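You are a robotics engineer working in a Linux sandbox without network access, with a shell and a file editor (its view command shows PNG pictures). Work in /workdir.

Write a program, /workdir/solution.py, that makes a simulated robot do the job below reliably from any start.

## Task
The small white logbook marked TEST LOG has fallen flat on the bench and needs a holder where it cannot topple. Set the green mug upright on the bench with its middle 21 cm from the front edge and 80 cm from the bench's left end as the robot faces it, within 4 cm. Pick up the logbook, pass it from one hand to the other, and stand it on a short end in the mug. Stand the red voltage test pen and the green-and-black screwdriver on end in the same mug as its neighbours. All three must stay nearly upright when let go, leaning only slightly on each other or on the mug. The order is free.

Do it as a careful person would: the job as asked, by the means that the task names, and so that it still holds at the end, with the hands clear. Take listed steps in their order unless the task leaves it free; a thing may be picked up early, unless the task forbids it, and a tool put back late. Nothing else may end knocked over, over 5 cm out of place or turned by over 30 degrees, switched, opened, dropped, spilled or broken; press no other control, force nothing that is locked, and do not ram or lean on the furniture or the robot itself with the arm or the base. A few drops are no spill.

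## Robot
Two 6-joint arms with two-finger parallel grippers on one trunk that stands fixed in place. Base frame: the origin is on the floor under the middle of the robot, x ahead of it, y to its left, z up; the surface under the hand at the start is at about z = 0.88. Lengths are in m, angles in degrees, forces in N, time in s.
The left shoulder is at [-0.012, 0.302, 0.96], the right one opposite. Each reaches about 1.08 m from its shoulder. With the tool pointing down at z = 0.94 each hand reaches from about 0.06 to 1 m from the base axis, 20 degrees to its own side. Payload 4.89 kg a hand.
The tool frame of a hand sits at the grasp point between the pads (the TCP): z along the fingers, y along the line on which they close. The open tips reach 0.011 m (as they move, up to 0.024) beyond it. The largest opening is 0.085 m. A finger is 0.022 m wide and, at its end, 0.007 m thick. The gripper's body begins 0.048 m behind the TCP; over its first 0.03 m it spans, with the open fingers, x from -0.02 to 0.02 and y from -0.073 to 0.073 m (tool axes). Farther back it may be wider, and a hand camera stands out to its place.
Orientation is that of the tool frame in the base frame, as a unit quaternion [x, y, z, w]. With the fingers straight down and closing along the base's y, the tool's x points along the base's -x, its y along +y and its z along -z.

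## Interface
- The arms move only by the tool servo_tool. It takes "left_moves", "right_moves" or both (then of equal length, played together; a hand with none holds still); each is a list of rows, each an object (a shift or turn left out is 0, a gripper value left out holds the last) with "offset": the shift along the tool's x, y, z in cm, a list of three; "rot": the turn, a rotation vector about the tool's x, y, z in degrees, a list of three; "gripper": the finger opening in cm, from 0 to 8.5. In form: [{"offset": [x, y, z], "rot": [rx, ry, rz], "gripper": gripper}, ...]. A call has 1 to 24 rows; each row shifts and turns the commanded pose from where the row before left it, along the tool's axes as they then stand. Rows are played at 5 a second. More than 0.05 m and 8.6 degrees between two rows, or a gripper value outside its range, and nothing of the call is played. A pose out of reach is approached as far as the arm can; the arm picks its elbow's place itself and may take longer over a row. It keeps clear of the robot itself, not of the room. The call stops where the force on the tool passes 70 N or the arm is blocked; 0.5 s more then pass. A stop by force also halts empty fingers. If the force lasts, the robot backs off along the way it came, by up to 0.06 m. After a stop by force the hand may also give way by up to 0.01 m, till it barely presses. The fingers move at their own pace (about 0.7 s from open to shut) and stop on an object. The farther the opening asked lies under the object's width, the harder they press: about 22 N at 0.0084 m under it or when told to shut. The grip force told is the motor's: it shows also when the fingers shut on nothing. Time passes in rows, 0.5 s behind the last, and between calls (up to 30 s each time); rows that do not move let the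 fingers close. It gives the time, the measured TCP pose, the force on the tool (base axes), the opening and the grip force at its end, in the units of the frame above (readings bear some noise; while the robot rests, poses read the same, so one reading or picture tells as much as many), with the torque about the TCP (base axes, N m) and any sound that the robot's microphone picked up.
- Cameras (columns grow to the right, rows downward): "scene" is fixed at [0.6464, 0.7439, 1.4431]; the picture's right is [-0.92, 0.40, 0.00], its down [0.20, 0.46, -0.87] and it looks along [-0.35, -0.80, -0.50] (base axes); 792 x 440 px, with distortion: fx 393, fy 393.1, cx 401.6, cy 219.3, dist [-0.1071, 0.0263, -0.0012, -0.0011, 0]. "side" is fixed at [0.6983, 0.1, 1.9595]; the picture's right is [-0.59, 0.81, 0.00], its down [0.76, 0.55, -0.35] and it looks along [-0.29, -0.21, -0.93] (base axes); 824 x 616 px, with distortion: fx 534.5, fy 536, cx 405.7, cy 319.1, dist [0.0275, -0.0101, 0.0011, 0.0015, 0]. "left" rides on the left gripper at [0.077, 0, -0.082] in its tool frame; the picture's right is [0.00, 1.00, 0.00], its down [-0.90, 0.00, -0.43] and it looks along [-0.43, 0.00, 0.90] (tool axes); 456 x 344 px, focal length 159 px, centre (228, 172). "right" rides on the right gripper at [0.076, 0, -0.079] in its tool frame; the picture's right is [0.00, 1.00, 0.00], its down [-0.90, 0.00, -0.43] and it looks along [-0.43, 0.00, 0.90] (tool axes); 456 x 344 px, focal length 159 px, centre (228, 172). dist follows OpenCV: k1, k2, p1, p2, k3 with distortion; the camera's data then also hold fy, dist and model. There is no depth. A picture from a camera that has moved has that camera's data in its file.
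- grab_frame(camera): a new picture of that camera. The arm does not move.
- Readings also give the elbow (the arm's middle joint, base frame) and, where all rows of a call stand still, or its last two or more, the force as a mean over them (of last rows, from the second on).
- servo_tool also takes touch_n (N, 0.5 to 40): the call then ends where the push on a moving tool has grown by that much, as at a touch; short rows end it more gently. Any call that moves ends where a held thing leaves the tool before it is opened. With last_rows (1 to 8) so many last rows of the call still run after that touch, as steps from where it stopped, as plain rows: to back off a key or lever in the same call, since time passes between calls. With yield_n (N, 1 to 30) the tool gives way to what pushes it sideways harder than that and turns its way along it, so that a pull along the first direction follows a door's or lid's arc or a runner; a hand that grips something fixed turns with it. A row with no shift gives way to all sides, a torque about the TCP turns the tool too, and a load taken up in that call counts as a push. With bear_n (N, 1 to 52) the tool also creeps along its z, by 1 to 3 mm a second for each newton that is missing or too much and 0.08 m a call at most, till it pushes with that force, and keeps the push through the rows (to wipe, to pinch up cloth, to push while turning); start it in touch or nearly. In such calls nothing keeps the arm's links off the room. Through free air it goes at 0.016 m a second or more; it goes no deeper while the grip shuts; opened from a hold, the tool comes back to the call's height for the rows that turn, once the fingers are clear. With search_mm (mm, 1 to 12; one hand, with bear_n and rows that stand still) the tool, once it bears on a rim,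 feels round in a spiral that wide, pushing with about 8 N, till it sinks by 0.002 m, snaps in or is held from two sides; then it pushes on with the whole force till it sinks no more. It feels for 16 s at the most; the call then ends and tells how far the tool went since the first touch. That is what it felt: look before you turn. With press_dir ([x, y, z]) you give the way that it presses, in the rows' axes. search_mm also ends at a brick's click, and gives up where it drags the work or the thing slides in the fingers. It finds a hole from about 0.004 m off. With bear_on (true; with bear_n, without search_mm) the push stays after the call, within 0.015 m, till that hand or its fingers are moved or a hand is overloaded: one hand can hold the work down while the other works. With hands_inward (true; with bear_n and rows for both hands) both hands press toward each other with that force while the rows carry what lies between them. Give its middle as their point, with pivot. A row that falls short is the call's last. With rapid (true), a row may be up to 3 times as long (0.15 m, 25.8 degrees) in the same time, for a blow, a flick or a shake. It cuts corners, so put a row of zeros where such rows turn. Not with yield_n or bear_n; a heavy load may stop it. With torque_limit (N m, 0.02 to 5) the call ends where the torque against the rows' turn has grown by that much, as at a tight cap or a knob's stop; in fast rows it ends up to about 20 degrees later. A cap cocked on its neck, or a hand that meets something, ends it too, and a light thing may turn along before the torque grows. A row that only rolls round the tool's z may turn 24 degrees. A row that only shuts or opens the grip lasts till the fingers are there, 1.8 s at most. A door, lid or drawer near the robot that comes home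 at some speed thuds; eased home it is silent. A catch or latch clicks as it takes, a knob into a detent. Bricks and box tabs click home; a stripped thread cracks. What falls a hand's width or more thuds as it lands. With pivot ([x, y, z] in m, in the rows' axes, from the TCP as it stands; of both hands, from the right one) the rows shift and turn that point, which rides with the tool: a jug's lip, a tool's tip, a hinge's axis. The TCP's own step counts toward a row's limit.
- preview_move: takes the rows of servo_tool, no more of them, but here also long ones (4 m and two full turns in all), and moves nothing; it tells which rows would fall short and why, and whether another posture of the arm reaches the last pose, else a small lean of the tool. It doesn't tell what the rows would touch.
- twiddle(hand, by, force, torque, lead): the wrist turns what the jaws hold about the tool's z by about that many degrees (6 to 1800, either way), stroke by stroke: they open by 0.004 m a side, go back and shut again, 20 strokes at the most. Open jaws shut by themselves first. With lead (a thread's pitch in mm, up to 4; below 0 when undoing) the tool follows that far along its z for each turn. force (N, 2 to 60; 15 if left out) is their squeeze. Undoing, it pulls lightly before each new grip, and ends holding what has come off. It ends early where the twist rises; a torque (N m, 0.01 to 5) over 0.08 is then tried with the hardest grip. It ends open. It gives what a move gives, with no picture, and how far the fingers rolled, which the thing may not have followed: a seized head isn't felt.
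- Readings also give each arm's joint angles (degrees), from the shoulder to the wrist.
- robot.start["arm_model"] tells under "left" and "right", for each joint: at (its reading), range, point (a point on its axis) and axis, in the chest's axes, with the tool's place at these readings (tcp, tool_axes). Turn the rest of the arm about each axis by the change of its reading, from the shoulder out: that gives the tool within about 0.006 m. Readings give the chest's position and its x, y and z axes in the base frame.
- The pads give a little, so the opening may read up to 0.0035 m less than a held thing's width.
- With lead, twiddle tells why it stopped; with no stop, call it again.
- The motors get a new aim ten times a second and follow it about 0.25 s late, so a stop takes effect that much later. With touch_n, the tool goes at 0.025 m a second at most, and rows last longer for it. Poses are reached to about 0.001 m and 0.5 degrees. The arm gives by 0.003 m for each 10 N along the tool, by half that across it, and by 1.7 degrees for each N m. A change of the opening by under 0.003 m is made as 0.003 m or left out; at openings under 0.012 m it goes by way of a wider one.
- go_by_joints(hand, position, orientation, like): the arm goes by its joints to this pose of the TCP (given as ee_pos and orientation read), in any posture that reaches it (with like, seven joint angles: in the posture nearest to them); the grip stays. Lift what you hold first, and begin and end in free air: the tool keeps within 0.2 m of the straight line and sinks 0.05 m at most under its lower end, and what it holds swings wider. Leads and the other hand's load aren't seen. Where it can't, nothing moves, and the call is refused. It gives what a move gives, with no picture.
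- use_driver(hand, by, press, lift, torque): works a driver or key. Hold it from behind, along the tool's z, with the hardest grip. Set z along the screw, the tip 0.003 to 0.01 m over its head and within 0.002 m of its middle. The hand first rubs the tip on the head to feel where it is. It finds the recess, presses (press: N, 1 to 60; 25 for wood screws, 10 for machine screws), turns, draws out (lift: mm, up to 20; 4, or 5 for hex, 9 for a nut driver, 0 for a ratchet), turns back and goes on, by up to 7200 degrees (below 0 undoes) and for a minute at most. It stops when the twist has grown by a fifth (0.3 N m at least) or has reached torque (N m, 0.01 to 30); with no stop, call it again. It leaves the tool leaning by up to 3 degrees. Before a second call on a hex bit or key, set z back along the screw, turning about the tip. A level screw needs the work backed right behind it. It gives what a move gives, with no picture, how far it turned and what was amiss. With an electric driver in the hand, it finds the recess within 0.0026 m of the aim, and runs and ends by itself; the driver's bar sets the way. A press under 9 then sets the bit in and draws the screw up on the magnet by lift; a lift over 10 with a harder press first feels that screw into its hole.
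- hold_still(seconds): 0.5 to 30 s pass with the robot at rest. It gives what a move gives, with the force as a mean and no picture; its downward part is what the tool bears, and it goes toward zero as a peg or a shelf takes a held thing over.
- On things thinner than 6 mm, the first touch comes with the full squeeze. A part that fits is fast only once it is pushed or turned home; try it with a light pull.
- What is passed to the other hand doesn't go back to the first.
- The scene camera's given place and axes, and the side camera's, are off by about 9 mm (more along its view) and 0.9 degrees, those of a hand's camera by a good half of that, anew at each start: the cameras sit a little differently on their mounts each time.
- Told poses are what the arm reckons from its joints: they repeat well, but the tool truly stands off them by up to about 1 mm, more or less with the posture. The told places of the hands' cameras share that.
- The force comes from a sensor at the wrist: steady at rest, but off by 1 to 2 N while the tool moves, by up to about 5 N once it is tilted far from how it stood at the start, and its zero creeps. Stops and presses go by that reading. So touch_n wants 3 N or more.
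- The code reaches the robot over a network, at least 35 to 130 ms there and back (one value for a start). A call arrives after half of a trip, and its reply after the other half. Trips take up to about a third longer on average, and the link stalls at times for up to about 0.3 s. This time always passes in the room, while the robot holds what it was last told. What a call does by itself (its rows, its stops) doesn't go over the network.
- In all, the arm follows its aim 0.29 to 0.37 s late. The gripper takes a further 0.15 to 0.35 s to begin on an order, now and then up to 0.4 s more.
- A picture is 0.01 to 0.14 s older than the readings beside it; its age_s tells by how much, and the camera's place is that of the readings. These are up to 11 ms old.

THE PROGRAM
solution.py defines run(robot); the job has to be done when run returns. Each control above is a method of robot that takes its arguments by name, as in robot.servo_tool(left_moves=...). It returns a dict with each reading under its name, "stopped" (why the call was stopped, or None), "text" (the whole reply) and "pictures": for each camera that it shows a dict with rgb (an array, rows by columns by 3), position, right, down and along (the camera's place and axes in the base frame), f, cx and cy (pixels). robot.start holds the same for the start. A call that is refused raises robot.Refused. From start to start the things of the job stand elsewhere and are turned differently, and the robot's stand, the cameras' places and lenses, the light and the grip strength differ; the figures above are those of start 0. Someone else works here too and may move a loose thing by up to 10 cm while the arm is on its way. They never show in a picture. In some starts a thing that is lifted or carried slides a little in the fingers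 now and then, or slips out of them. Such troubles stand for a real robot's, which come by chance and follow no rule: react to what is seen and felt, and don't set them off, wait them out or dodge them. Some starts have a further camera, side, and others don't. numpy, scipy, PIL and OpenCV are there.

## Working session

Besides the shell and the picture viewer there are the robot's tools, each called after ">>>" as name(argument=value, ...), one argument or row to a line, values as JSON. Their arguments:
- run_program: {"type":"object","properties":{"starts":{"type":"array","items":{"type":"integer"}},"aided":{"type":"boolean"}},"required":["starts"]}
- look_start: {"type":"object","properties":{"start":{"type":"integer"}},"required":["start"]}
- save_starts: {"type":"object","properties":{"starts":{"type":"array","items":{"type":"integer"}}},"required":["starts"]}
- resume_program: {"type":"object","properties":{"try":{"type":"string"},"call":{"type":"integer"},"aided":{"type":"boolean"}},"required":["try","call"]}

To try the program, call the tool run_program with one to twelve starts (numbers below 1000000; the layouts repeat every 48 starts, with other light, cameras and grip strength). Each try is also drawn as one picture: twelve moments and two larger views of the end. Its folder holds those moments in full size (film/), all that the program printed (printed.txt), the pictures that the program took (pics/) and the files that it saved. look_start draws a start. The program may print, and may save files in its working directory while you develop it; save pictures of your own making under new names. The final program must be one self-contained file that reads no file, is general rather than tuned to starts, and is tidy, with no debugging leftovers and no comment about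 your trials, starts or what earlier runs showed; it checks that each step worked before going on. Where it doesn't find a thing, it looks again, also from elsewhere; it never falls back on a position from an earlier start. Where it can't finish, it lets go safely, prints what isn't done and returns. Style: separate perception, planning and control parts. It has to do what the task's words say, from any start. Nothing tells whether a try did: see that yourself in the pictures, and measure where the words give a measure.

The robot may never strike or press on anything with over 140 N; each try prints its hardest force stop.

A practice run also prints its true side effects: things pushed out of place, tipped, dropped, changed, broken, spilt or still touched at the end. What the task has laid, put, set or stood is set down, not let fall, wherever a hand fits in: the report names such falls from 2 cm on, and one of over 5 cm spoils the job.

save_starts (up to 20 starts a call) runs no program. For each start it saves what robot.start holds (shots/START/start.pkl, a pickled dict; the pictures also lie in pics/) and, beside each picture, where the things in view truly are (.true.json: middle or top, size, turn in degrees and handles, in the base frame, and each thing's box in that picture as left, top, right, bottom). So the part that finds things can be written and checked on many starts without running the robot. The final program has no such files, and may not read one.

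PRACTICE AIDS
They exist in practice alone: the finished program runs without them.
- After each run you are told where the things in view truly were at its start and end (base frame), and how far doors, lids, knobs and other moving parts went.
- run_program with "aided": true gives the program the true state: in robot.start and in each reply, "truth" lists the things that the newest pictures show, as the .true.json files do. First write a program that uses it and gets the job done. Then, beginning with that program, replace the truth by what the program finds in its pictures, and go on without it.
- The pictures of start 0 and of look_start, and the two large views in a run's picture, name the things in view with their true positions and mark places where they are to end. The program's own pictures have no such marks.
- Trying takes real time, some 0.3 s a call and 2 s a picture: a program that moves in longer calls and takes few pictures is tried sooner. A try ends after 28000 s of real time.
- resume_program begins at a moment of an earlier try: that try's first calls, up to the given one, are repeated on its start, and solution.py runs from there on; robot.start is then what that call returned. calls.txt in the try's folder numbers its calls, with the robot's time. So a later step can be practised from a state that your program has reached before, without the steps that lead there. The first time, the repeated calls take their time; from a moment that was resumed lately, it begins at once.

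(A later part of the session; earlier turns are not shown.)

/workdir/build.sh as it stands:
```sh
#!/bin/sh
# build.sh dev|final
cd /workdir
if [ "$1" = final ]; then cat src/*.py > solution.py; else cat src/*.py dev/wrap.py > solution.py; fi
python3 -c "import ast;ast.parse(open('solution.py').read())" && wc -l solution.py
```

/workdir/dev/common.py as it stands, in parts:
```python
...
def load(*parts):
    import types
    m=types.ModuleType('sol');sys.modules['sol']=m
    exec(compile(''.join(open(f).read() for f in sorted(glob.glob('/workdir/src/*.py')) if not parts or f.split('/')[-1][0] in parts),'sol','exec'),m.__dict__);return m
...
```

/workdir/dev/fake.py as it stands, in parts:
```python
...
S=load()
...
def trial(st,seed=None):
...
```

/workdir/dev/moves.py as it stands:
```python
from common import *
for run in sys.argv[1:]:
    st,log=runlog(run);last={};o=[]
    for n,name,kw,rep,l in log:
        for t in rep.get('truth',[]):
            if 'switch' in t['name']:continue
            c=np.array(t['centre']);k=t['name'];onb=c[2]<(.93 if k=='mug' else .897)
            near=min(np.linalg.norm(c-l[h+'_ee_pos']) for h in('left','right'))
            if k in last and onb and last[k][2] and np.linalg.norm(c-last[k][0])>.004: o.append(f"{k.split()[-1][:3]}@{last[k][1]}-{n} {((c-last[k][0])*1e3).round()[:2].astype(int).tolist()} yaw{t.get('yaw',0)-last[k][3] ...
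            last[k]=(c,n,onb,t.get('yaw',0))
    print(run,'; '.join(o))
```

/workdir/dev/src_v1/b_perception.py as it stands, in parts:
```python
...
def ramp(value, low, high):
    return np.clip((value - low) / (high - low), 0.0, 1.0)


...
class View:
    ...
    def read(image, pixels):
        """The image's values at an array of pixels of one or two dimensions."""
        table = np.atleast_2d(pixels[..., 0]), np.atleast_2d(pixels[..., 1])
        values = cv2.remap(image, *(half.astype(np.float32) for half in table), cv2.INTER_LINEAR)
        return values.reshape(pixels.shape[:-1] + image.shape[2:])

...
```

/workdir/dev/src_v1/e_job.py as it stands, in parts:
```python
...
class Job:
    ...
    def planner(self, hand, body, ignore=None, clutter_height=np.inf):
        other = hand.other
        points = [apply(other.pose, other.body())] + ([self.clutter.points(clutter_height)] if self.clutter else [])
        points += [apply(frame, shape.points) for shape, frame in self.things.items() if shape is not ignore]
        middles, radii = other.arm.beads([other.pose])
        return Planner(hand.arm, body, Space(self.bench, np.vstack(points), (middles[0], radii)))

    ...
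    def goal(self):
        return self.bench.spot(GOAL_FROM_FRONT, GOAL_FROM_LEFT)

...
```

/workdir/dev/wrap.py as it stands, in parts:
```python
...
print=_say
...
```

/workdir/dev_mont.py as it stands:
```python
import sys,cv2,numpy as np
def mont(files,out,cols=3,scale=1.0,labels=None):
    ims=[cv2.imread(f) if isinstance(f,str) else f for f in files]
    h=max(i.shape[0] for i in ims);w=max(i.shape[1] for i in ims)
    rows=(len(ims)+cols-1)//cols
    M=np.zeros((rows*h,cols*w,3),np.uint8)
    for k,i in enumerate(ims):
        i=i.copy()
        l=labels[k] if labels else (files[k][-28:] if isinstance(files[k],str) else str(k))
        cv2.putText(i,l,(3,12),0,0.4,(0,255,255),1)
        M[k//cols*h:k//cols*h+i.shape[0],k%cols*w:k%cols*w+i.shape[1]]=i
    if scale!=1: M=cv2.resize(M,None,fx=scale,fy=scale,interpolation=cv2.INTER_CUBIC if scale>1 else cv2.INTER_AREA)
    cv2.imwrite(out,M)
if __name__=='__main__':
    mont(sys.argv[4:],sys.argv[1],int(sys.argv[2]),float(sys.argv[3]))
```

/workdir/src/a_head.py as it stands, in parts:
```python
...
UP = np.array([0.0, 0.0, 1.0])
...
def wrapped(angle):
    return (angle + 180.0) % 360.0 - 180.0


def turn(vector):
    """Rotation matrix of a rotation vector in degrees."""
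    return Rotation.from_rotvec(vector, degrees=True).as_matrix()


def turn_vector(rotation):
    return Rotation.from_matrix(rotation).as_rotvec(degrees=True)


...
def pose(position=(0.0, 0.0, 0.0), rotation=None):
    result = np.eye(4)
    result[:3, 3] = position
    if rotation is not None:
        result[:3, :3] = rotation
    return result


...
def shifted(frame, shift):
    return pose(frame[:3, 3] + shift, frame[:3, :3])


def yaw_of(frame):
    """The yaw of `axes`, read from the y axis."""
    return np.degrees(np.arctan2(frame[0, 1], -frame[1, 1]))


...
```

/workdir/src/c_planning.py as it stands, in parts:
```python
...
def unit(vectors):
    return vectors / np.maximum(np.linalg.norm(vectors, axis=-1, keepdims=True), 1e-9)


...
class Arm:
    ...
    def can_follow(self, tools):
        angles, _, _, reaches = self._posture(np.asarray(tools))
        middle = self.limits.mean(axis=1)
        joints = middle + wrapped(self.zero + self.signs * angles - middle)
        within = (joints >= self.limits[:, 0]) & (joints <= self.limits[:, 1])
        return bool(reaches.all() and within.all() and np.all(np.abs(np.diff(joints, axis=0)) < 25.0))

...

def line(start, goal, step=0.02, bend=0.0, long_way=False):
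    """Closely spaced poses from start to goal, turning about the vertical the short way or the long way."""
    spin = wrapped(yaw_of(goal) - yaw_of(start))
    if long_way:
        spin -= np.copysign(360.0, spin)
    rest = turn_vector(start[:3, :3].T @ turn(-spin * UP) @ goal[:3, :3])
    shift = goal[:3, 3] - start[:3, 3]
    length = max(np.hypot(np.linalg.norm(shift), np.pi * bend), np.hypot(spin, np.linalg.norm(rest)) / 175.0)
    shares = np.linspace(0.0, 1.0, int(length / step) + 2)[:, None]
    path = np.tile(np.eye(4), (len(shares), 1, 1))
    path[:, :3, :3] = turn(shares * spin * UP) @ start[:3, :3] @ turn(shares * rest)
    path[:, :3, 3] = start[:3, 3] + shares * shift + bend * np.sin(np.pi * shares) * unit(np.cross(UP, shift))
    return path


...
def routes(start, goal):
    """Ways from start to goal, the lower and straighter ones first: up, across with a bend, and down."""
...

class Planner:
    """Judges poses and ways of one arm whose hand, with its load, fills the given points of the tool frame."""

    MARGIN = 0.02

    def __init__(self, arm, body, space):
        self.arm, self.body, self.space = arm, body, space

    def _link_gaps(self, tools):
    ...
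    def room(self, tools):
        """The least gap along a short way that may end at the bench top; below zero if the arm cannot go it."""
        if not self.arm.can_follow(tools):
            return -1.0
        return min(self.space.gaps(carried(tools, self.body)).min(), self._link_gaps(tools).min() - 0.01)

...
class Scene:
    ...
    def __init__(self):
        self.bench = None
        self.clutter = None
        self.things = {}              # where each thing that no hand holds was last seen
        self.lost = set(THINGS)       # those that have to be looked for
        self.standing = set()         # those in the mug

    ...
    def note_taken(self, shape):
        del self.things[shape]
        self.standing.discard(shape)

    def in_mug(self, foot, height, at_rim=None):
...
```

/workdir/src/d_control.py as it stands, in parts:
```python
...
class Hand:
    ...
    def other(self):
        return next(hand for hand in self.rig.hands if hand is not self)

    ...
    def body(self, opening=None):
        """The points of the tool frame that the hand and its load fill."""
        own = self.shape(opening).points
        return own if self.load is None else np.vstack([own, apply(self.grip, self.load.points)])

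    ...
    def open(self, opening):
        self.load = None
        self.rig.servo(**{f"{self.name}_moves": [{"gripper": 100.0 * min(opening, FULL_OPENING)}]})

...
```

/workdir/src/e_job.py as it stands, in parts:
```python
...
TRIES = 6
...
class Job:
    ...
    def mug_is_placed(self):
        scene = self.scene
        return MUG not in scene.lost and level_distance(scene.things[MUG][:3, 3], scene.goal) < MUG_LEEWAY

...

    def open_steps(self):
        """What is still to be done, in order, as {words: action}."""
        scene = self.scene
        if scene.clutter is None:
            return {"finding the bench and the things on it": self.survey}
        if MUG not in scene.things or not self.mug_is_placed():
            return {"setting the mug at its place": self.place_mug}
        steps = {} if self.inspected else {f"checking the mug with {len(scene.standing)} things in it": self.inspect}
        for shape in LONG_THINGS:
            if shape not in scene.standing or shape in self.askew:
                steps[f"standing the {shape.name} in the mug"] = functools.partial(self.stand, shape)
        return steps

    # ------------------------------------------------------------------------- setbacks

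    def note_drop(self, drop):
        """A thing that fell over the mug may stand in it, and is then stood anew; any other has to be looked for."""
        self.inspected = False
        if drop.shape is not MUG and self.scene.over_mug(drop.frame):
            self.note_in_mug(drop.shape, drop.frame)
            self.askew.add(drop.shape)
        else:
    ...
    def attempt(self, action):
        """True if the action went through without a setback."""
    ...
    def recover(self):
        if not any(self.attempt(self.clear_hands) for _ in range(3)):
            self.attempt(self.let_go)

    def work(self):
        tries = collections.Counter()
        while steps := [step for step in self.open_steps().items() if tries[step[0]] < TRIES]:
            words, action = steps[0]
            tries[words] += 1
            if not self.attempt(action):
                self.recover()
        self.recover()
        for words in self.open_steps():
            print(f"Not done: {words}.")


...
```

```bash
cd /workdir; cat dev/common.py | head -60; cat dev/brief.py; sed -i 's/S.print=lambda \*a:notes.append(. ..join(a));t0/S.print=lambda *a:(notes.append(" ".join(a)),os.environ.get("V") and print(*a));t0/' dev/fake.py; V=1 timeout 300 python3 dev/fake.py 11 12 2>&1 | tail -20
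```

```text
import sys,pickle,json,glob,time,importlib.util,warnings
sys.path.insert(0,'/workdir')
import numpy as np,cv2
from dev_mont import mont
np.set_printoptions(precision=2,suppress=True,linewidth=160)
def load(*parts):
    import types
    m=types.ModuleType('sol');sys.modules['sol']=m
    exec(compile(''.join(open(f).read() for f in sorted(glob.glob('/workdir/src/*.py')) if not parts or f.split('/')[-1][0] in parts),'sol','exec'),m.__dict__);return m
TN={'mug':'mug','logbook':'fire test logbook','test pen':'voltage test pen','screwdriver':'cross screwdriver'}
def err(S,shape,frame,t):
    if frame is None: return None
    if shape is S.MUG:
        c=np.array(t['centre'])-0.019*S.heading(t['yaw']);return np.r_[(frame[:2,3]-c[:2])*1e3,S.wrapped(S.yaw_of(frame)-t['yaw'])]
    y=t['yaw']+(180 if shape is S.SCREWDRIVER else 0);d=S.wrapped(S.yaw_of(frame)-y)
    if shape is S.LOGBOOK:d=(d+90)%180-90
    e=shape.middle(frame)-t['centre'];return np.r_[e@S.heading(y)*1e3,e@S.heading(y+90)*1e3,d]
def overlay(S,view,items,scale=3,crop=None):
    im=cv2.resize(view.rgb[...,::-1].astype('u1'),None,fx=scale,fy=scale,interpolation=cv2.INTER_CUBIC);allp=[]
    for shape,frame in items:
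        if frame is None: continue
        bl=[(s,f) for s,f in items if f is not None]
        for part in shape.parts:
            if not part.paint:continue
            pts,n=S.outline_samples(view,part,frame,bl)
            if not len(pts):continue
            px=view.project(S.apply(frame,pts));off,ok=S.find_edges(view,part.paint,px,n,3);allp.append(px)
            for p,nn,o,k in zip(px,n,off,ok):
                q=((p+.5)*scale).astype(int);cv2.circle(im,tuple(q.tolist()),1,(0,255,255) if k and abs(o)<1.2 else (255,0,255),-1)
    if crop and allp:
        c=((np.vstack(allp).min(0)+np.vstack(allp).max(0))/2*scale).astype(int);x=np.clip(c[0]-crop//2,0,im.shape[1]-crop);y=np.clip(c[1]-crop//2,0,im.shape[0]-crop);im=im[y:y+crop,x:x+crop]
    elif crop: im=im[:crop,:crop]
    return im
from scipy.spatial.transform import Rotation as R
def runlog(run):
    """start, list of (n, name, kw, reply, last reading)"""
    st,log=pickle.load(open(f'/workdir/runs/{run}/log.pkl','rb'));out=[];last=st
    for n,(name,kw,rep) in enumerate(log,1):
        if 'left_ee_pos' in rep:last=rep
        out.append((n,name,kw,rep,last))
    return st,out
def mounts(run):
    import re
    m=[np.r_[eval(re.search(r'\[.*\]',l).group()),0][:7]*[1e-3,1e-3,1e-3,1,1,1,1e-3] for l in open(f'/workdir/runs/{run}/trace.txt') if 'calibrate_mount [' in l]
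    return dict(zip(('left','right'),m[:2]))
def hpose(S,l,h):return S.pose(l[h+'_ee_pos'],R.from_quat(l[h+'_orientation']).as_matrix())
def views(S,run,only=None):
    st,log=runlog(run);M=mounts(run);V={}
    for n,name,kw,rep,l in log:
        if name=='grab_frame' and (only is None or n in only):
            c=kw['camera'];p=dict(rep['pictures'][c]);p['rgb']=cv2.imdecode(p['rgb'],1)
            v=S.View(p,np.r_[M.get(c,np.zeros(7)),0][:7],[(S.gripper(round(1000*min(l[h+'_gripper_width'],.085))),hpose(S,l,h)) for h in('left','right')]);v.truth={t['name']:t for t in rep['truth']};v.cam=c;V[n]=v
    return V
def bgr(v):return np.ascontiguousarray(v.rgb[...,::-1].astype('u1'))
def true_frames(S,v):
    out={}
    for sh in (S.MUG,*S.LONG_THINGS):
        t=v.truth.get(TN[sh.name])
        if t is None: continue
        if sh is S.MUG:
import sys,re
for run in sys.argv[1:]:
    o=[]
    for l in open(f'/workdir/runs/{run}/trace.txt'):
        if l[0].isdigit():
            if 'stopped' in l and 'force on the tool changed' not in l: o.append('STOP '+l.strip()[:200])
            continue
        l=l.strip();m=re.search(r'err \[(.*?)\]',l);e=round(sum(float(x)**2 for x in m.group(1).split(','))**.5) if m else '-'
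        w=l.split();tilt=re.search(r'true tilt (\d+)',l)
        if w[0]=='find': o.append(f"f{w[1][0]}{'None' if 'None' in l else e}")
        elif w[0]=='fit_held':
            s=re.search(r'sup (\S+) lean (\S+) change (\[.*?\]) (\[.*?\])',l);c=eval(s[3]);r=eval(s[4]);o.append(f"H{w[1][0]}({s[1]} z{c[2]:.0f} r{r[1]:.0f} e{e})")
        elif w[0]=='fit_standing':
            s=re.search(r'sup (\S+) lean (\S+)',l);o.append(f"S{w[1][0]}({s[1]} {float(s[2]):.0f}/{90-int(tilt[1]) if tilt else '?'} e{e})")
        elif w[0]=='measure_mug': o.append(f"m({w[2]} e{e})")
        elif w[0]=='calibrate_mount': o.append('cal'+(' None' if 'None' in l else ''))
        else: o.append('<'+l[:110]+'>')
    print(run,' '.join(o))
Setback: the right arm has no free way.
Setback: the right arm has no free way.
Setback: the right arm has no free way.
Setback: the right arm has no free way.
Traceback (most recent call last):
  File "/workdir/dev/fake.py", line 70, in <module>
    for st in range(int(sys.argv[1]),int(sys.argv[2])):trial(st,int(sys.argv[3]) if len(sys.argv)>3 else None)
                                                       ~~~~~^^^^^^^^^^^^^^^^^^^^^^^^^^^^^^^^^^^^^^^^^^^^^^^^^^
  File "/workdir/dev/fake.py", line 67, in trial
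    J.work()
    ~~~~~~^^
  File "sol", line 1730, in work
  File "sol", line 1713, in attempt
  File "sol", line 1658, in stand
  File "sol", line 1534, in fetch
  File "/workdir/dev/fake.py", line 62, in take
    h=tk(sh,g)
  File "sol", line 1490, in take
KeyError: Shape(name='test pen', parts=(<sol.Part object at 0x7fc7c4b1e450>, <sol.Part object at 0x7fc7c4bc9f20>), length=0.135, width=0.02, thickness=0.016, balance=0.078, hold=0.117, hold_width=0.02, marks=(('red', 0.032, 0.133, 0.016),), stem=(0.005, 0.025))
```

```bash
cd /workdir; cat > dev/t2.py <<'EOF'
import sys;sys.argv=['x']
from fake import *
import traceback
tr=S.Job.travel
def travel(self,hand,goal,opening=None):
    try: tr(self,hand,goal,opening)
    except S.Setback:
        print([f.name for f in traceback.extract_stack()][-7:]);print(hand.name,hand.load and hand.load.name,'from',hand.pose[:3,3],S.yaw_of(hand.pose),hand.pose[:3,2],'to',goal[:3,3],S.yaw_of(goal),goal[:3,2])
        pl=self.scene.planner(hand,hand.body(opening))
        print('room',pl.room([hand.pose]),pl.room([goal]),'followable',sum(hand.arm.can_follow(p[1:]) for p in S.routes(hand.pose,goal)))
        print({s.name:(f[:3,3],S.yaw_of(f)) for s,f in self.scene.things.items()}, 'other',hand.other.pose[:3,3])
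        raise SystemExit
S.Job.travel=travel
trial(11)
EOF
cd /workdir; timeout 300 python3 dev/t2.py 2>&1 | tail; diff <(sed -n '/def put_down/,/def hand_over/p' dev/src_v1/e_job.py) <(sed -n '/def put_down/,/def hand_over/p' src/e_job.py) | head -80
```

```text
['<module>', 'trial', 'work', 'attempt', 'stand', 'stand_in_mug', 'travel']
right test pen from [0.6  0.38 0.96] 8.000000000000012 [ 0.7   0.1  -0.71] to [0.52 0.06 1.13] 180.0 [ 0.71 -0.   -0.71]
room 0.03 0.03 followable 0
{'screwdriver': (array([0.48, 0.06, 0.9 ]), np.float64(-75.00000000000003)), 'mug': (array([0.61, 0.05, 0.88]), np.float64(-170.0)), 'logbook': (array([0.62, 0.05, 0.89]), np.float64(180.0))} other [0.42 0.48 1.24]
6c6
<         self.things[shape] = frame
---
>         self.scene.note(shape, frame)
10,21c10,12
<     def lay_aside(self, hand):
<         """Lay the held thing flat on a free spot from which it can be taken to be stood up."""
<         shape = hand.load
<         planner = self.planner(hand, hand.body())
<         spots = [self.bench.spot(depth, GOAL_FROM_LEFT - across * hand.side)
<                  for across in (0.2, 0.27, 0.34, 0.42, -0.2) for depth in (0.17, 0.23, 0.12)]
<         for spot, yaw in itertools.product(spots, (180.0, 130.0, 230.0, 90.0, 270.0)):
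<             frame = shape.lying(spot, self.bench.yaw + yaw)
<             if (planner.room(approach(hand.tool_for(frame))) > 0.025
<                     and self.best_grasp(shape, slanted_grasps(shape, frame), [hand])):
<                 return self.put_down(hand, frame)
<         raise Setback(f"there is no free spot for the {shape.name}")
---
>     def put_away(self, hand):
>         self.park(hand.other)
>         self.put_down(hand, self.scene.mug_landing(hand) if hand.load is MUG else self.scene.free_spot(hand))
27c18
<         self.lay_aside(hand)
---
>         self.put_away(hand)
29,38c20,22
<     # ------------------------------------------------------------------------- the mug
< 
<     def mug_offset(self):
<         return np.linalg.norm(self.things[MUG][:2, 3] - self.goal[:2])
< 
<     def place_mug(self):
<         for shape in LONG_THINGS:
<             if shape in self.things and cdist(apply(self.things[shape], shape.points), [self.goal]).min() < 0.06:
<                 self.move_aside(shape)
<         hand = self.take(MUG, rim_grasps)
---
>     def fetch(self, shape):
>         """Take a lying thing so that it can be stood up, after laying it elsewhere if there is no room for that."""
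>         hand = self.take(shape, slanted_grasps)
40,73c24,28
<             raise Setback("the mug cannot be reached")
<         self.set_mug_down(hand)
<         self.look_again(MUG, self.views_from(hand, [((-0.03, 0.14, 0.27), 0.0, 15.0)]))
<         if self.mug_offset() > 0.02:
<             raise Setback("the mug is not at its place")
< 
<     def set_mug_down(self, hand):
<         planner = self.planner(hand, hand.body())
<         frames = [mug_pose(self.goal, yaw_of(hand.load_pose) + change) for change in (0, 25, -25, 60, -60, 110, -110, 180)]
<         self.put_down(hand, max(frames, key=lambda frame: min(planner.room(approach(hand.tool_for(frame))), 0.02)))
< 
<     def watch_mug(self, hand):
<         """Bring a hand's camera beside the mug's mouth."""
<         yaw = self.bench.yaw + 90.0 * hand.side
<         place = self.things[MUG][:3, 3] + 0.14 * heading(yaw) - 0.025 * heading(self.bench.yaw) + 0.18 * UP
<         self.travel(hand, pose(place, axes(yaw, -45.0)), FULL_OPENING)
< 
<     def measure_mug(self, views, others):
<         fit = fit_mug(views, self.things[MUG], others)
<         if fit.support < 0.4:
<             del self.things[MUG]
<             raise Setback("the mug is no longer where it was")
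<         self.things[MUG] = fit.frame
< 
<     # ------------------------------------------------------------------------- standing things in it
< 
<     def contents(self):
<         return [(shape, self.things[shape]) for shape in self.standing]
< 
<     def measure_grip(self, hand, views):
<         fit = fit_held(hand.load, views, hand.load_pose, self.things.items())
<         if fit.support < 0.35:
<             raise Setback(f"the {hand.load.name} is not seen in the hand as it should be")
<         hand.grip = np.linalg.inv(hand.pose) @ fit.frame
---
>             self.move_aside(shape)
>             hand = self.take(shape, slanted_grasps)
>         if hand is None:
>             raise Setback(f"there is no room to grasp the {shape.name}")
```

```bash
cd /workdir; python3 - <<'EOF'
import re
def sub(f,a,b):
    s=open(f).read();assert s.count(a)==1,(f,a,s.count(a));open(f,'w').write(s.replace(a,b))
c='src/c_planning.py';e='src/e_job.py'
s=open(c).read()
i=s.index('def line(');j=s.index('class Planner:')
s=s[:i]+'''def line(start, goal, step=0.02, bend=0.0, long_way=False, turning=(0.0, 1.0)):
    """Closely spaced poses from start to goal.

    The turn about the vertical goes the short way or the long way, within the given shares of the line.
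    """
    spin = wrapped(yaw_of(goal) - yaw_of(start))
    if long_way:
        spin -= np.copysign(360.0, spin)
    rest = turn_vector(start[:3, :3].T @ turn(-spin * UP) @ goal[:3, :3])
    shift = goal[:3, 3] - start[:3, 3]
    length = max(np.hypot(np.linalg.norm(shift), np.pi * bend),
                 np.hypot(spin, np.linalg.norm(rest)) / (175.0 * np.ptp(turning)))
    shares = np.linspace(0.0, 1.0, int(length / step) + 2)[:, None]
    turned = ramp(shares, *turning)
    path = np.tile(np.eye(4), (len(shares), 1, 1))
    path[:, :3, :3] = turn(turned * spin * UP) @ start[:3, :3] @ turn(turned * rest)
    path[:, :3, 3] = start[:3, 3] + shares * shift + bend * np.sin(np.pi * shares) * unit(np.cross(UP, shift))
    return path


def routes(start, goal):
    """Ways from start to goal, the lower and plainer ones first: straight, or up, across and down."""
    low, high = sorted((start[2, 3], goal[2, 3]))
    levels = [level for level in low + np.array([0.05, 0.1, 0.16, 0.24, 0.32]) if high + 0.02 < level < 1.36]
    turnings, bends = ((0.0, 1.0), (0.6, 1.0), (0.0, 0.4)), (0.0, 0.06, -0.06, 0.13, -0.13)
    for turning, level, bend, long_way in itertools.product(turnings, [None, high, *levels], bends, (False, True)):
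        across = functools.partial(line, bend=bend, long_way=long_way, turning=turning)
        if level is None:
            yield across(start, goal)
        else:
            first, last = (shifted(end, (level - end[2, 3]) * UP) for end in (start, goal))
            yield np.concatenate([line(start, first), across(first, last), line(last, goal)])


'''+s[j:]
open(c,'w').write(s)
sub(c,"        del self.things[shape]\n        self.standing.discard(shape)","        del self.things[shape]\n        self.lost.add(shape)\n        self.standing.discard(shape)")
sub(c,"# those that have to be looked for","# those whose place on the bench is not known now")
s=open(e).read()
i=s.index('    def open_steps(');j=s.index('    # ------------------------------------------------------------------------- setbacks')
s=s[:i]+'''    def open_steps(self):
        """What is still to be done, in order, as pairs of words and action."""
        scene, steps = self.scene, []
        if scene.clutter is None:
            steps.append(("finding the bench and the things on it", self.survey))
        if not self.mug_is_placed():
            steps.append(("setting the mug at its place", self.place_mug))
        elif not self.inspected:
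            steps.append((f"checking the mug with {len(scene.standing)} things in it", self.inspect))
        return steps + [(f"standing the {shape.name} in the mug", functools.partial(self.stand, shape))
                        for shape in LONG_THINGS if shape not in scene.standing or shape in self.askew]

'''+s[j:]
open(e,'w').write(s)
sub(e,'''        while steps := [step for step in self.open_steps().items() if tries[step[0]] < TRIES]:
            words, action = steps[0]
            tries[words] += 1
            if not self.attempt(action):
                self.recover()
        self.recover()
        for words in self.open_steps():''','''        while steps := self.open_steps():
            words, action = steps[0]
            tries[words] += 1
            if tries[words] > TRIES:
                break
            if not self.attempt(action):
                self.recover()
        self.recover()
        for words, _ in steps:''')
EOF
(timeout 550 python3 dev/fake.py 0 14 > v/f1.txt 2>&1 & timeout 550 python3 dev/fake.py 14 27 > v/f2.txt 2>&1 & timeout 550 python3 dev/fake.py 27 40 > v/f3.txt 2>&1; wait); cat v/f[123].txt; nproc
```

```text
0 calls 107 rows 991 cpu 2.6 mug:r90 log:l45 tes:l32 scr:r45
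1 calls 107 rows 1039 cpu 2.8 mug:r90 log:l45 tes:l32 scr:l45
2 calls 109 rows 1045 cpu 2.7 mug:r90 log:l45 tes:l32 scr:r45
3 calls 117 rows 1075 cpu 3.4 mug:r90 log:l32 tes:l45 scr:l0 scr:l45
4 calls 108 rows 1021 cpu 2.1 mug:r90 log:l45 tes:l32 scr:r45
5 calls 118 rows 1085 cpu 3.6 mug:r90 log:l45 tes:l0 tes:l32 scr:r45
6 calls 107 rows 983 cpu 2.4 mug:r90 log:l45 tes:l45 scr:r45
7 calls 116 rows 1081 cpu 3.2 mug:r90 log:l0 log:l45 tes:l45 scr:l45
8 calls 109 rows 1035 cpu 2.8 mug:r90 log:l32 tes:l32 scr:r45
9 calls 107 rows 1005 cpu 2.3 mug:r90 log:l45 tes:r32 scr:r45
10 calls 108 rows 1036 cpu 2.6 mug:r90 log:l45 tes:l32 scr:r45
11 calls 110 rows 1065 cpu 2.8 mug:r90 log:l45 tes:r45 scr:l45
12 calls 108 rows 1026 cpu 2.3 mug:r90 log:l45 tes:l45 scr:r45
13 calls 110 rows 1060 cpu 3.0 mug:r90 log:l45 tes:l45 scr:r32
14 calls 107 rows 995 cpu 3.1 mug:r90 log:l45 tes:l45 scr:r45
15 calls 116 rows 1048 cpu 3.1 mug:r90 log:l45 tes:l0 tes:l32 scr:r45
16 calls 118 rows 1109 cpu 3.7 mug:l90 log:l45 tes:l0 tes:l32 scr:r45
17 calls 108 rows 1018 cpu 3.0 mug:r90 log:l45 tes:l32 scr:r32
18 calls 120 rows 1129 cpu 3.4 mug:r90 log:l45 tes:l0 tes:l32 scr:r45
19 calls 109 rows 1024 cpu 2.5 mug:r90 log:l45 tes:l45 scr:l45
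20 calls 107 rows 1004 cpu 2.8 mug:r90 log:l45 tes:l45 scr:r45
21 calls 109 rows 1030 cpu 3.6 mug:r90 log:l45 tes:l45 scr:r45
22 calls 108 rows 1023 cpu 3.5 mug:r90 log:l45 tes:l32 scr:r45
23 calls 110 rows 1045 cpu 3.0 mug:r90 log:l45 tes:l45 scr:r45
24 calls 108 rows 1041 cpu 3.8 mug:r90 log:l45 tes:l32 scr:r45
25 calls 116 rows 1058 cpu 3.6 mug:r90 log:l45 tes:l0 tes:l32 scr:r45
26 calls 108 rows 1029 cpu 1.9 mug:r90 log:l45 tes:l32 scr:r45
27 calls 109 rows 1024 cpu 3.0 mug:r90 log:l45 tes:l45 scr:r45
28 calls 118 rows 1105 cpu 3.3 mug:r90 log:l45 tes:l0 tes:l32 scr:l45
29 calls 107 rows 999 cpu 2.3 mug:r90 log:l45 tes:l32 scr:r45
30 calls 116 rows 1052 cpu 3.3 mug:r90 log:l45 tes:l0 tes:l32 scr:r45
31 calls 116 rows 1064 cpu 3.6 mug:r90 log:l45 tes:l0 tes:l32 scr:r45
32 calls 117 rows 1081 cpu 4.0 mug:r90 log:l45 tes:l0 tes:l32 scr:l45
33 calls 108 rows 1036 cpu 2.8 mug:r90 log:l45 tes:l32 scr:r45
34 calls 120 rows 1142 cpu 3.9 mug:r90 log:l45 tes:l0 tes:l32 scr:r45
35 calls 107 rows 1007 cpu 3.0 mug:r90 log:l45 tes:l45 scr:r45
36 calls 118 rows 1100 cpu 3.7 mug:r90 log:l45 tes:l0 tes:l45 scr:r45
37 calls 118 rows 1120 cpu 4.0 mug:r90 log:l45 tes:l32 scr:r0 scr:r45
38 calls 110 rows 1052 cpu 2.7 mug:r90 log:l45 tes:l32 scr:r45
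39 calls 109 rows 1049 cpu 1.9 mug:r90 log:l45 tes:l45 scr:r45
2
```

```bash
cd /workdir; ./build.sh dev; (timeout 1500 python3 dev/fake.py 0 40 1 > v/j1.txt 2>&1 &)
```

```text
1805 solution.py
```

>>> run_program(
  starts=[0,3,9,10,11,12],
  aided=true,
)

```text
start 0: the program ran to its end; ended at 306 s after 150 calls; force stops 0; side effects: none; picture: runs/009_start0/film.png
truly, at the start (base frame, m): mug middle [0.441, -0.455, 0.927], turned -38.0 degrees; repair bench top top [0.73, -0.05, 0.88], turned -90.0 degrees; fire test logbook middle [0.45, 0.212, 0.886], turned 81.0 degrees; voltage test pen middle [0.579, 0.325, 0.888], turned 164.0 degrees; cross screwdriver middle [0.443, -0.239, 0.895], turned 26.0 degrees; amber bulb middle [0.73, -0.53, 0.938], turned 90.0 degrees; sleeved wire splice middle [0.725, -0.37, 0.883], turned 85.0 degrees; cable lug middle [0.7, -0.164, 0.886], turned 99.0 degrees; sleeved wire splice middle [0.77, -0.38, 0.883], turned 94.0 degrees; daylight bulb middle [0.73, -0.61, 0.938], turned 90.0 degrees; cable lug middle [0.745, -0.152, 0.886], turned 92.0 degrees; shrinker lid middle [0.901, -0.343, 0.966], turned to -0.0 degrees (shut 0.0, open 100.0); crimping lever middle [0.933, -0.174, 1.143], turned to -0.0 degrees (shut 0.0, open 75.0); sleeve shrinker dial middle [0.888, -0.46, 0.95], turned to 0.0 degrees (shut 0.0, open 120.0); dead battery tub middle [0.647, -0.665, 0.918], turned 90.0 degrees; cable lug middle [0.79, -0.14, 0.886], turned 85.0 degrees
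truly, at the end (base frame, m): mug middle [0.576, 0.038, 0.927], turned -39.0 degrees; repair bench top top [0.73, -0.05, 0.88], turned -90.0 degrees; fire test logbook middle [0.572, 0.049, 0.957], turned 155.0 degrees; voltage test pen middle [0.555, 0.07, 0.955], turned -96.0 degrees; cross screwdriver middle [0.545, 0.04, 0.988], turned 176.0 degrees; penlight cell middle [0.5, 0.61, 0.886], turned 170.0 degrees; guest room remote middle [0.54, 0.68, 0.892], turned -90.0 degrees; amber bulb middle [0.73, -0.53, 0.938], turned 90.0 degrees; dead battery tub middle [0.647, -0.665, 0.918], turned 90.0 degrees; daylight bulb middle [0.73, -0.61, 0.938], turned 90.0 degrees
truly, parts that move: shrinker lid turns from 0 (shut) to 100 (open) degrees: -0 at the start, -0 to -0 on the way, -0 at the end; crimping lever turns from 0 (shut) to 75 (open) degrees: -0 at the start, -0 to -0 on the way, -0 at the end; sleeve shrinker dial turns from 0 (shut) to 120 (open) degrees: 0 at the start, 0 to 0 on the way, 0 at the end; remote battery bay spring contact slides from 0 (shut) to 8 (open) mm: -0 at the start, -0 to -0 on the way, -0 at the end; guest room smoke alarm test key slides from 0 (shut) to 3 (open) mm: -0 at the start, -0 to -0 on the way, -0 at the end; smoke alarm battery bay spring contact slides from 0 (shut) to 6 (open) mm: -0 at the start, -0 to -0 on the way, -0 at the end; guest room remote power key slides from 0 (shut) to 3 (open) mm: -0 at the start, -0 to -0 on the way, -0 at the end; remote tester switch turns from -20 (shut) to 20 (open) degrees: -20 at the start, -20 to -20 on the way, -20 at the end
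calls 150 time 305.8

start 3: the program ran to its end; ended at 323 s after 160 calls; force stops 0; side effects: none; picture: runs/009_start3/film.png
truly, at the start (base frame, m): mug middle [0.411, -0.317, 0.927], turned 177.0 degrees; repair bench top top [0.68, 0.0, 0.88], turned -90.0 degrees; fire test logbook middle [0.469, 0.371, 0.886], turned 174.0 degrees; voltage test pen middle [0.503, 0.208, 0.888], turned -20.0 degrees; cross screwdriver middle [0.367, 0.154, 0.895], turned -75.0 degrees; cable lug middle [0.65, -0.114, 0.886], turned 99.0 degrees; sleeved wire splice middle [0.675, -0.32, 0.883], turned 85.0 degrees; cable lug middle [0.695, -0.102, 0.886], turned 92.0 degrees; crimping lever middle [0.883, -0.124, 1.143], turned to -0.0 degrees (shut 0.0, open 75.0); sleeved wire splice middle [0.72, -0.33, 0.883], turned 94.0 degrees; amber bulb middle [0.68, -0.48, 0.938], turned 90.0 degrees; voltage test pen switch middle [0.456, 0.226, 0.899], turned to -20.0 degrees (shut -20.0, open 20.0); cable lug middle [0.74, -0.09, 0.886], turned 85.0 degrees; shrinker lid middle [0.85, -0.294, 0.966], turned to -0.0 degrees (shut 0.0, open 100.0); crimping ram middle [0.845, -0.09, 0.967], slid to 0.0 (shut 0.0, open 0.019); cartridge fuse middle [0.69, 0.05, 0.89], turned 98.0 degrees
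truly, at the end (base frame, m): mug middle [0.494, 0.103, 0.927], turned 176.0 degrees; repair bench top top [0.68, 0.0, 0.88], turned -90.0 degrees; fire test logbook middle [0.521, 0.102, 0.957], turned 0.0 degrees; voltage test pen middle [0.506, 0.122, 0.955], turned -94.0 degrees; cross screwdriver middle [0.499, 0.086, 0.989], turned -103.0 degrees; amber bulb middle [0.68, -0.48, 0.938], turned 90.0 degrees; penlight cell middle [0.45, 0.66, 0.886], turned 170.0 degrees; daylight bulb middle [0.68, -0.56, 0.938], turned 90.0 degrees; dead battery tub middle [0.597, -0.615, 0.918], turned 90.0 degrees; guest room smoke alarm test key middle [0.635, 0.6, 0.911], slid to -0.0 (shut 0.0, open 0.003); warm white bulb middle [0.68, -0.64, 0.938], turned 90.0 degrees; smoke alarm battery bay spring contact middle [0.682, 0.575, 0.921], slid to -0.0 (shut 0.0, open 0.006); voltage test pen switch middle [0.495, 0.126, 1.004], turned to -19.8 degrees (shut -20.0, open 20.0); bulb holding block middle [0.68, -0.56, 0.894], turned 90.0 degrees; guest room smoke alarm middle [0.67, 0.6, 0.899], turned -90.0 degrees
truly, parts that move: crimping lever turns from 0 (shut) to 75 (open) degrees: -0 at the start, -0 to -0 on the way, -0 at the end; voltage test pen switch turns from -20 (shut) to 20 (open) degrees: -20 at the start, -20 to -19.8 on the way, -19.8 at the end; shrinker lid turns from 0 (shut) to 100 (open) degrees: -0 at the start, -0 to -0 on the way, -0 at the end; crimping ram slides from 0 (shut) to 19 (open) mm: 0 at the start, 0 to 0 on the way, 0 at the end; guest room smoke alarm test key slides from 0 (shut) to 3 (open) mm: -0 at the start, -0 to -0 on the way, -0 at the end; counting scale sample key slides from 0 (shut) to 3 (open) mm: -0 at the start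, -0 to -0 on the way, -0 at the end; guest room remote power key slides from 0 (shut) to 3 (open) mm: -0 at the start, -0 to -0 on the way, -0 at the end; remote tester switch turns from -20 (shut) to 20 (open) degrees: -20 at the start, -20 to -20 on the way, -20 at the end
calls 160 time 322.8

start 9: the program ran to its end; ended at 300 s after 148 calls; force stops 0; side effects: none; picture: runs/009_start9/film.png
truly, at the start (base frame, m): mug middle [0.467, -0.508, 0.927], turned -138.0 degrees; repair bench top top [0.68, -0.1, 0.88], turned -90.0 degrees; fire test logbook middle [0.374, 0.142, 0.886], turned -98.0 degrees; voltage test pen middle [0.438, 0.349, 0.888], turned 12.0 degrees; cross screwdriver middle [0.334, -0.173, 0.895], turned 81.0 degrees; sleeved wire splice middle [0.675, -0.42, 0.883], turned 85.0 degrees; cable lug middle [0.65, -0.214, 0.886], turned 99.0 degrees; amber bulb middle [0.68, -0.58, 0.938], turned 90.0 degrees
truly, at the end (base frame, m): mug middle [0.5, -0.01, 0.927], turned -139.0 degrees; repair bench top top [0.68, -0.1, 0.88], turned -90.0 degrees; fire test logbook middle [0.523, 0.002, 0.957], turned -136.0 degrees; voltage test pen middle [0.507, 0.022, 0.955], turned -95.0 degrees; cross screwdriver middle [0.496, -0.014, 0.988], turned -134.0 degrees; penlight cell middle [0.45, 0.56, 0.886], turned 170.0 degrees; guest room smoke alarm test key middle [0.635, 0.5, 0.911], slid to -0.0 (shut 0.0, open 0.003); amber bulb middle [0.68, -0.58, 0.938], turned 90.0 degrees; smoke alarm battery bay spring contact middle [0.682, 0.475, 0.921], slid to -0.0 (shut 0.0, open 0.006); guest room smoke alarm middle [0.67, 0.5, 0.899], turned -90.0 degrees; daylight bulb middle [0.68, -0.66, 0.938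], turned 90.0 degrees; dead battery tub middle [0.597, -0.715, 0.918], turned 90.0 degrees; sleeved wire splice middle [0.675, -0.42, 0.883], turned 85.0 degrees
truly, parts that move: guest room smoke alarm test key slides from 0 (shut) to 3 (open) mm: -0 at the start, -0 to -0 on the way, -0 at the end; remote battery bay spring contact slides from 0 (shut) to 8 (open) mm: -0 at the start, -0 to -0 on the way, -0 at the end; smoke alarm battery bay spring contact slides from 0 (shut) to 6 (open) mm: -0 at the start, -0 to -0 on the way, -0 at the end; counting scale sample key slides from 0 (shut) to 3 (open) mm: -0 at the start, -0 to -0 on the way, -0 at the end; guest room remote power key slides from 0 (shut) to 3 (open) mm: -0 at the start, -0 to -0 on the way, -0 at the end; remote tester switch turns from -20 (shut) to 20 (open) degrees: -20 at the start, -20 to -20 on the way, -20 at the end; voltage test pen switch turns from -20 (shut) to 20 (open) degrees: -20 at the start, -20 to -19.8 on the way, -19.8 at the end; guest room hair dryer reset key slides from 0 (shut) to 3 (open) mm: -0 at the start, -0 to -0 on the way, -0 at the end
calls 148 time 300.0

start 10: the program ran to its end; ended at 300 s after 148 calls; force stops 0; side effects: none; picture: runs/009_start10/film.png
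truly, at the start (base frame, m): mug middle [0.495, -0.216, 0.927], turned -56.0 degrees; repair bench top top [0.78, 0.0, 0.88], turned -90.0 degrees; fire test logbook middle [0.479, 0.437, 0.886], turned -105.0 degrees; voltage test pen middle [0.624, 0.296, 0.888], turned -160.0 degrees; cross screwdriver middle [0.483, 0.131, 0.895], turned -84.0 degrees; voltage test pen switch middle [0.671, 0.313, 0.899], turned to -20.0 degrees (shut -20.0, open 20.0)
truly, at the end (base frame, m): mug middle [0.621, 0.086, 0.927], turned -54.0 degrees; repair bench top top [0.78, 0.0, 0.88], turned -90.0 degrees; fire test logbook middle [0.62, 0.101, 0.957], turned 0.0 degrees; voltage test pen middle [0.601, 0.117, 0.954], turned -19.0 degrees; cross screwdriver middle [0.597, 0.085, 0.989], turned -109.0 degrees; left hinge screw head middle [0.44, -0.705, 0.935], turned to 0.0 degrees (shut 0.0, open 360.0); penlight cell middle [0.55, 0.66, 0.886], turned 170.0 degrees; remote battery bay spring contact middle [0.566, 0.73, 0.908], slid to -0.0 (shut 0.0, open 0.008); dead battery tub middle [0.697, -0.615, 0.918], turned 90.0 degrees
truly, parts that move: voltage test pen switch turns from -20 (shut) to 20 (open) degrees: -20 at the start, -20 to -19.8 on the way, -19.8 at the end; left hinge screw head turns from 0 (shut) to 360 (open) degrees: 0 at the start, 0 to 0 on the way, 0 at the end; remote battery bay spring contact slides from 0 (shut) to 8 (open) mm: -0 at the start, -0 to -0 on the way, -0 at the end; guest room smoke alarm test key slides from 0 (shut) to 3 (open) mm: -0 at the start, -0 to -0 on the way, -0 at the end; smoke alarm battery bay spring contact slides from 0 (shut) to 6 (open) mm: -0 at the start, -0 to -0 on the way, -0 at the end;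 guest room hair dryer reset key slides from 0 (shut) to 3 (open) mm: -0 at the start, -0 to -0 on the way, -0 at the end; counting scale sample key slides from 0 (shut) to 3 (open) mm: -0 at the start, -0 to -0 on the way, -0 at the end; counting scale zero key slides from 0 (shut) to 3 (open) mm: -0 at the start, -0 to -0 on the way, -0 at the end
calls 148 time 299.7

start 11: the program ran to its end; ended at 318 s after 151 calls; force stops 0; side effects: none; picture: runs/009_start11/film.png
truly, at the start (base frame, m): mug middle [0.646, -0.199, 0.927], turned -170.0 degrees; repair bench top top [0.78, -0.05, 0.88], turned -90.0 degrees; fire test logbook middle [0.492, 0.395, 0.886], turned -124.0 degrees; voltage test pen middle [0.658, 0.392, 0.888], turned 8.0 degrees; cross screwdriver middle [0.451, 0.16, 0.895], turned 105.0 degrees; voltage test pen switch middle [0.609, 0.385, 0.899], turned to -20.0 degrees (shut -20.0, open 20.0); penlight cell middle [0.55, 0.61, 0.886], turned 170.0 degrees
truly, at the end (base frame, m): mug middle [0.593, 0.052, 0.927], turned -170.0 degrees; repair bench top top [0.78, -0.05, 0.88], turned -90.0 degrees; fire test logbook middle [0.62, 0.055, 0.957], turned -159.0 degrees; voltage test pen middle [0.603, 0.075, 0.955], turned -94.0 degrees; cross screwdriver middle [0.596, 0.037, 0.989], turned -110.0 degrees; penlight cell middle [0.55, 0.61, 0.886], turned 170.0 degrees; guest room remote middle [0.59, 0.68, 0.892], turned -90.0 degrees
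truly, parts that move: voltage test pen switch turns from -20 (shut) to 20 (open) degrees: -20 at the start, -20 to -19.8 on the way, -19.8 at the end; guest room remote power key slides from 0 (shut) to 3 (open) mm: -0 at the start, -0 to -0 on the way, -0 at the end; guest room smoke alarm test key slides from 0 (shut) to 3 (open) mm: -0 at the start, -0 to -0 on the way, -0 at the end; smoke alarm battery bay spring contact slides from 0 (shut) to 6 (open) mm: -0 at the start, -0 to -0 on the way, -0 at the end; counting scale sample key slides from 0 (shut) to 3 (open) mm: -0 at the start, -0 to -0 on the way, -0 at the end; remote tester switch turns from -20 (shut) to 20 (open) degrees: -20 at the start, -20 to -20 on the way, -20 at the end; guest room hair dryer reset key slides from 0 (shut) to 3 (open) mm: -0 at the start, -0 to -0 on the way, -0 at the end; hair dryer fan turns from 0 (shut) to 360 (open) degrees: 0 at the start, 0 to 0 on the way, 0 at the end
calls 151 time 317.5

start 12: the program ran to its end; ended at 303 s after 149 calls; force stops 0; side effects: none; picture: runs/009_start12/film.png
truly, at the start (base frame, m): mug middle [0.5, -0.456, 0.927], turned -118.0 degrees; repair bench top top [0.73, -0.1, 0.88], turned -90.0 degrees; fire test logbook middle [0.407, 0.493, 0.886], turned -102.0 degrees; voltage test pen middle [0.597, 0.464, 0.888], turned 77.0 degrees; cross screwdriver middle [0.429, -0.207, 0.895], turned -77.0 degrees; cable lug middle [0.7, -0.214, 0.886], turned 99.0 degrees; cable lug middle [0.745, -0.202, 0.886], turned 92.0 degrees; crimping lever middle [0.933, -0.224, 1.143], turned to -0.0 degrees (shut 0.0, open 75.0); cable lug middle [0.79, -0.19, 0.886], turned 85.0 degrees; sleeved wire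 splice middle [0.725, -0.42, 0.883], turned 85.0 degrees
truly, at the end (base frame, m): mug middle [0.553, -0.014, 0.927], turned -117.0 degrees; repair bench top top [0.73, -0.1, 0.88], turned -90.0 degrees; fire test logbook middle [0.571, 0.001, 0.957], turned -180.0 degrees; voltage test pen middle [0.553, 0.022, 0.955], turned -97.0 degrees; cross screwdriver middle [0.548, -0.015, 0.989], turned -102.0 degrees; penlight cell middle [0.5, 0.56, 0.886], turned 170.0 degrees; remote battery bay spring contact middle [0.516, 0.63, 0.908], slid to -0.0 (shut 0.0, open 0.008); guest room remote middle [0.54, 0.63, 0.892], turned -90.0 degrees; guest room remote power key middle [0.608, 0.63, 0.899], slid to -0.0 (shut 0.0, open 0.003); guest room smoke alarm test key middle [0.685, 0.5, 0.911], slid to -0.0 (shut 0.0, open 0.003); remote tester switch middle [0.572, 0.725, 0.919], turned to -20.0 degrees (shut -20.0, open 20.0); sponge middle [0.46, 0.745, 0.896]; amber bulb middle [0.73, -0.58, 0.938], turned 90.0 degrees; smoke alarm battery bay spring contact middle [0.732, 0.475, 0.921], slid to -0.0 (shut 0.0, open 0.006)
truly, parts that move: crimping lever turns from 0 (shut) to 75 (open) degrees: -0 at the start, -0 to -0 on the way, -0 at the end; remote battery bay spring contact slides from 0 (shut) to 8 (open) mm: -0 at the start, -0 to -0 on the way, -0 at the end; guest room remote power key slides from 0 (shut) to 3 (open) mm: -0 at the start, -0 to -0 on the way, -0 at the end; remote tester switch turns from -20 (shut) to 20 (open) degrees: -20 at the start, -20 to -20 on the way, -20 at the end; guest room smoke alarm test key slides from 0 (shut) to 3 (open) mm: -0 at the start, -0 to -0 on the way, -0 at the end; smoke alarm battery bay spring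 contact slides from 0 (shut) to 6 (open) mm: -0 at the start, -0 to -0 on the way, -0 at the end; voltage test pen switch turns from -20 (shut) to 20 (open) degrees: -20 at the start, -20 to -19.8 on the way, -19.8 at the end; guest room hair dryer reset key slides from 0 (shut) to 3 (open) mm: -0 at the start, -0 to -0 on the way, -0 at the end
calls 149 time 303.4
```

```bash
cd /workdir; python3 dev/brief.py 009_start{0,3,9,10,11,12}; python3 dev/moves.py 009_start{0,3,9,10,11,12}; cat v/j1.txt | awk '{ $2="";$3="";$4="";$5=""; print}' | cut -c1-220 | grep -E "Setback|Not done|Error"
```

```text
009_start0 cal cal fm1 fl1 ft1 fs1 fm1 fm1 fm0 m(0.91 e1) fl1 fl2 Hl(0.91 z-0 r1 e1) Hl(0.68 z-0 r1 e1) m(0.88 e1) m(0.86 e0) Sl(0.92 1/0 e1) ft1 ft1 Ht(0.93 z-1 r-0 e0) m(0.77 e1) m(0.87 e0) Sl(0.93 1/0 e1) St(0.97 5/0 e1) fs2 fs1 Hs(0.81 z-0 r2 e3) m(0.80 e2) m(0.82 e0) Sl(0.85 0/0 e1) St(0.63 4/0 e2) Ss(1.00 1/-3 e3)
009_start3 cal cal fm1 fl1 ft1 fs2 fm2 fm1 m(0.88 e1) fl1 fl2 Hl(0.95 z-0 r-0 e2) Hl(0.75 z1 r0 e1) m(0.91 e1) m(0.86 e1) Sl(0.86 1/0 e1) ft1 ft1 Ht(0.92 z0 r-0 e1) m(0.89 e1) m(0.86 e2) Sl(0.96 0/0 e1) St(0.97 5/0 e2) fs1 fs1 fs1 fs1 Hs(0.83 z1 r2 e3) m(0.82 e1) m(0.81 e2) Sl(0.89 0/0 e1) St(0.93 4/0 e2) Ss(0.80 6/-1 e3)
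009_start9 cal cal fm1 fl1 ft1 fs2 fm1 fm2 m(0.91 e1) fl1 fl2 Hl(0.98 z0 r1 e1) Hl(0.73 z1 r1 e1) m(0.90 e0) m(0.85 e2) Sl(0.90 0/0 e1) ft0 ft0 Ht(0.97 z-0 r-4 e0) m(0.86 e0) m(0.86 e2) Sl(0.88 0/0 e1) St(0.96 5/0 e1) fs1 fs1 Hs(0.79 z0 r2 e3) m(0.73 e0) m(0.75 e2) Sl(0.83 0/0 e1) St(0.68 5/0 e2) Ss(1.00 4/-4 e4)
009_start10 cal cal fm1 fl0 ft0 fs1 fm0 fm0 m(0.91 e2) fl2 fl2 Hl(0.94 z-1 r0 e1) Hl(0.72 z-1 r1 e2) m(0.93 e2) m(0.86 e1) Sl(0.85 1/0 e1) ft0 ft0 Ht(0.96 z1 r-0 e1) m(0.88 e1) m(0.90 e1) Sl(0.95 0/0 e1) St(0.98 5/0 e1) fs2 fs1 Hs(0.80 z-0 r2 e3) m(0.82 e1) m(0.78 e1) Sl(0.86 0/1 e2) St(0.69 1/0 e1) Ss(0.93 4/-1 e5)
009_start11 cal cal fm2 fl1 ft1 fs2 fm2 fm2 m(0.93 e3) fl1 fl1 Hl(0.97 z-1 r1 e2) Hl(0.76 z5 r1 e1) m(0.90 e2) m(0.83 e3) Sl(0.92 0/0 e2) ft0 ft0 Ht(0.99 z2 r-2 e1) m(0.89 e1) m(0.85 e4) Sl(0.99 0/0 e2) St(0.96 5/1 e2) fs2 fs2 Hs(0.83 z-0 r3 e3) m(0.88 e3) m(0.72 e2) Sl(0.89 0/0 e1) St(1.00 4/0 e2) Ss(0.88 5/-2 e4)
009_start12 cal cal fm1 fl1 ft1 fs2 fm1 fm1 m(0.95 e1) fl1 fl2 Hl(0.97 z-1 r-0 e1) Hl(0.70 z0 r0 e2) m(0.95 e1) m(0.89 e1) Sl(0.91 0/0 e1) ft1 ft1 Ht(0.96 z-1 r-1 e1) m(0.87 e1) m(0.89 e2) Sl(0.95 0/0 e2) St(0.98 6/2 e2) fs2 fs1 Hs(0.81 z-0 r2 e3) m(0.81 e1) m(0.78 e2) Sl(0.94 1/1 e1) St(0.70 5/0 e2) Ss(0.97 4/-1 e4)
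009_start0 mug@38-39 [-23, -49] yaw0 d0.12
009_start3 
009_start9 
009_start10 
009_start11 
009_start12 
2     cpu 3.2 scr:r0 Setback: the right arm has no free way. mug:r90 log:l45 tes:l45 scr:r45
5     cpu 3.9 scr:r0 mug:r90 Setback: the right arm has no free way. Setback: the right arm has no free way. Setback: the right arm has no free way. Setback: the right arm has no free way. mug:r90 log:l45 tes:l45 scr:r45
34     cpu 3.7 scr:r0 mug:r90 Setback: the right arm has no free way. Setback: the right arm has no free way. Setback: the right arm has no free way. Setback: the right arm has no free way. mug:r90 log:l45 tes:l45 scr:r4
38     cpu 3.7 scr:r0 mug:r90 Setback: the right arm has no free way. Setback: the right arm has no free way. Setback: the right arm has no free way. Setback: the right arm has no free way. mug:r90 log:l45 tes:l45 scr:r4
```

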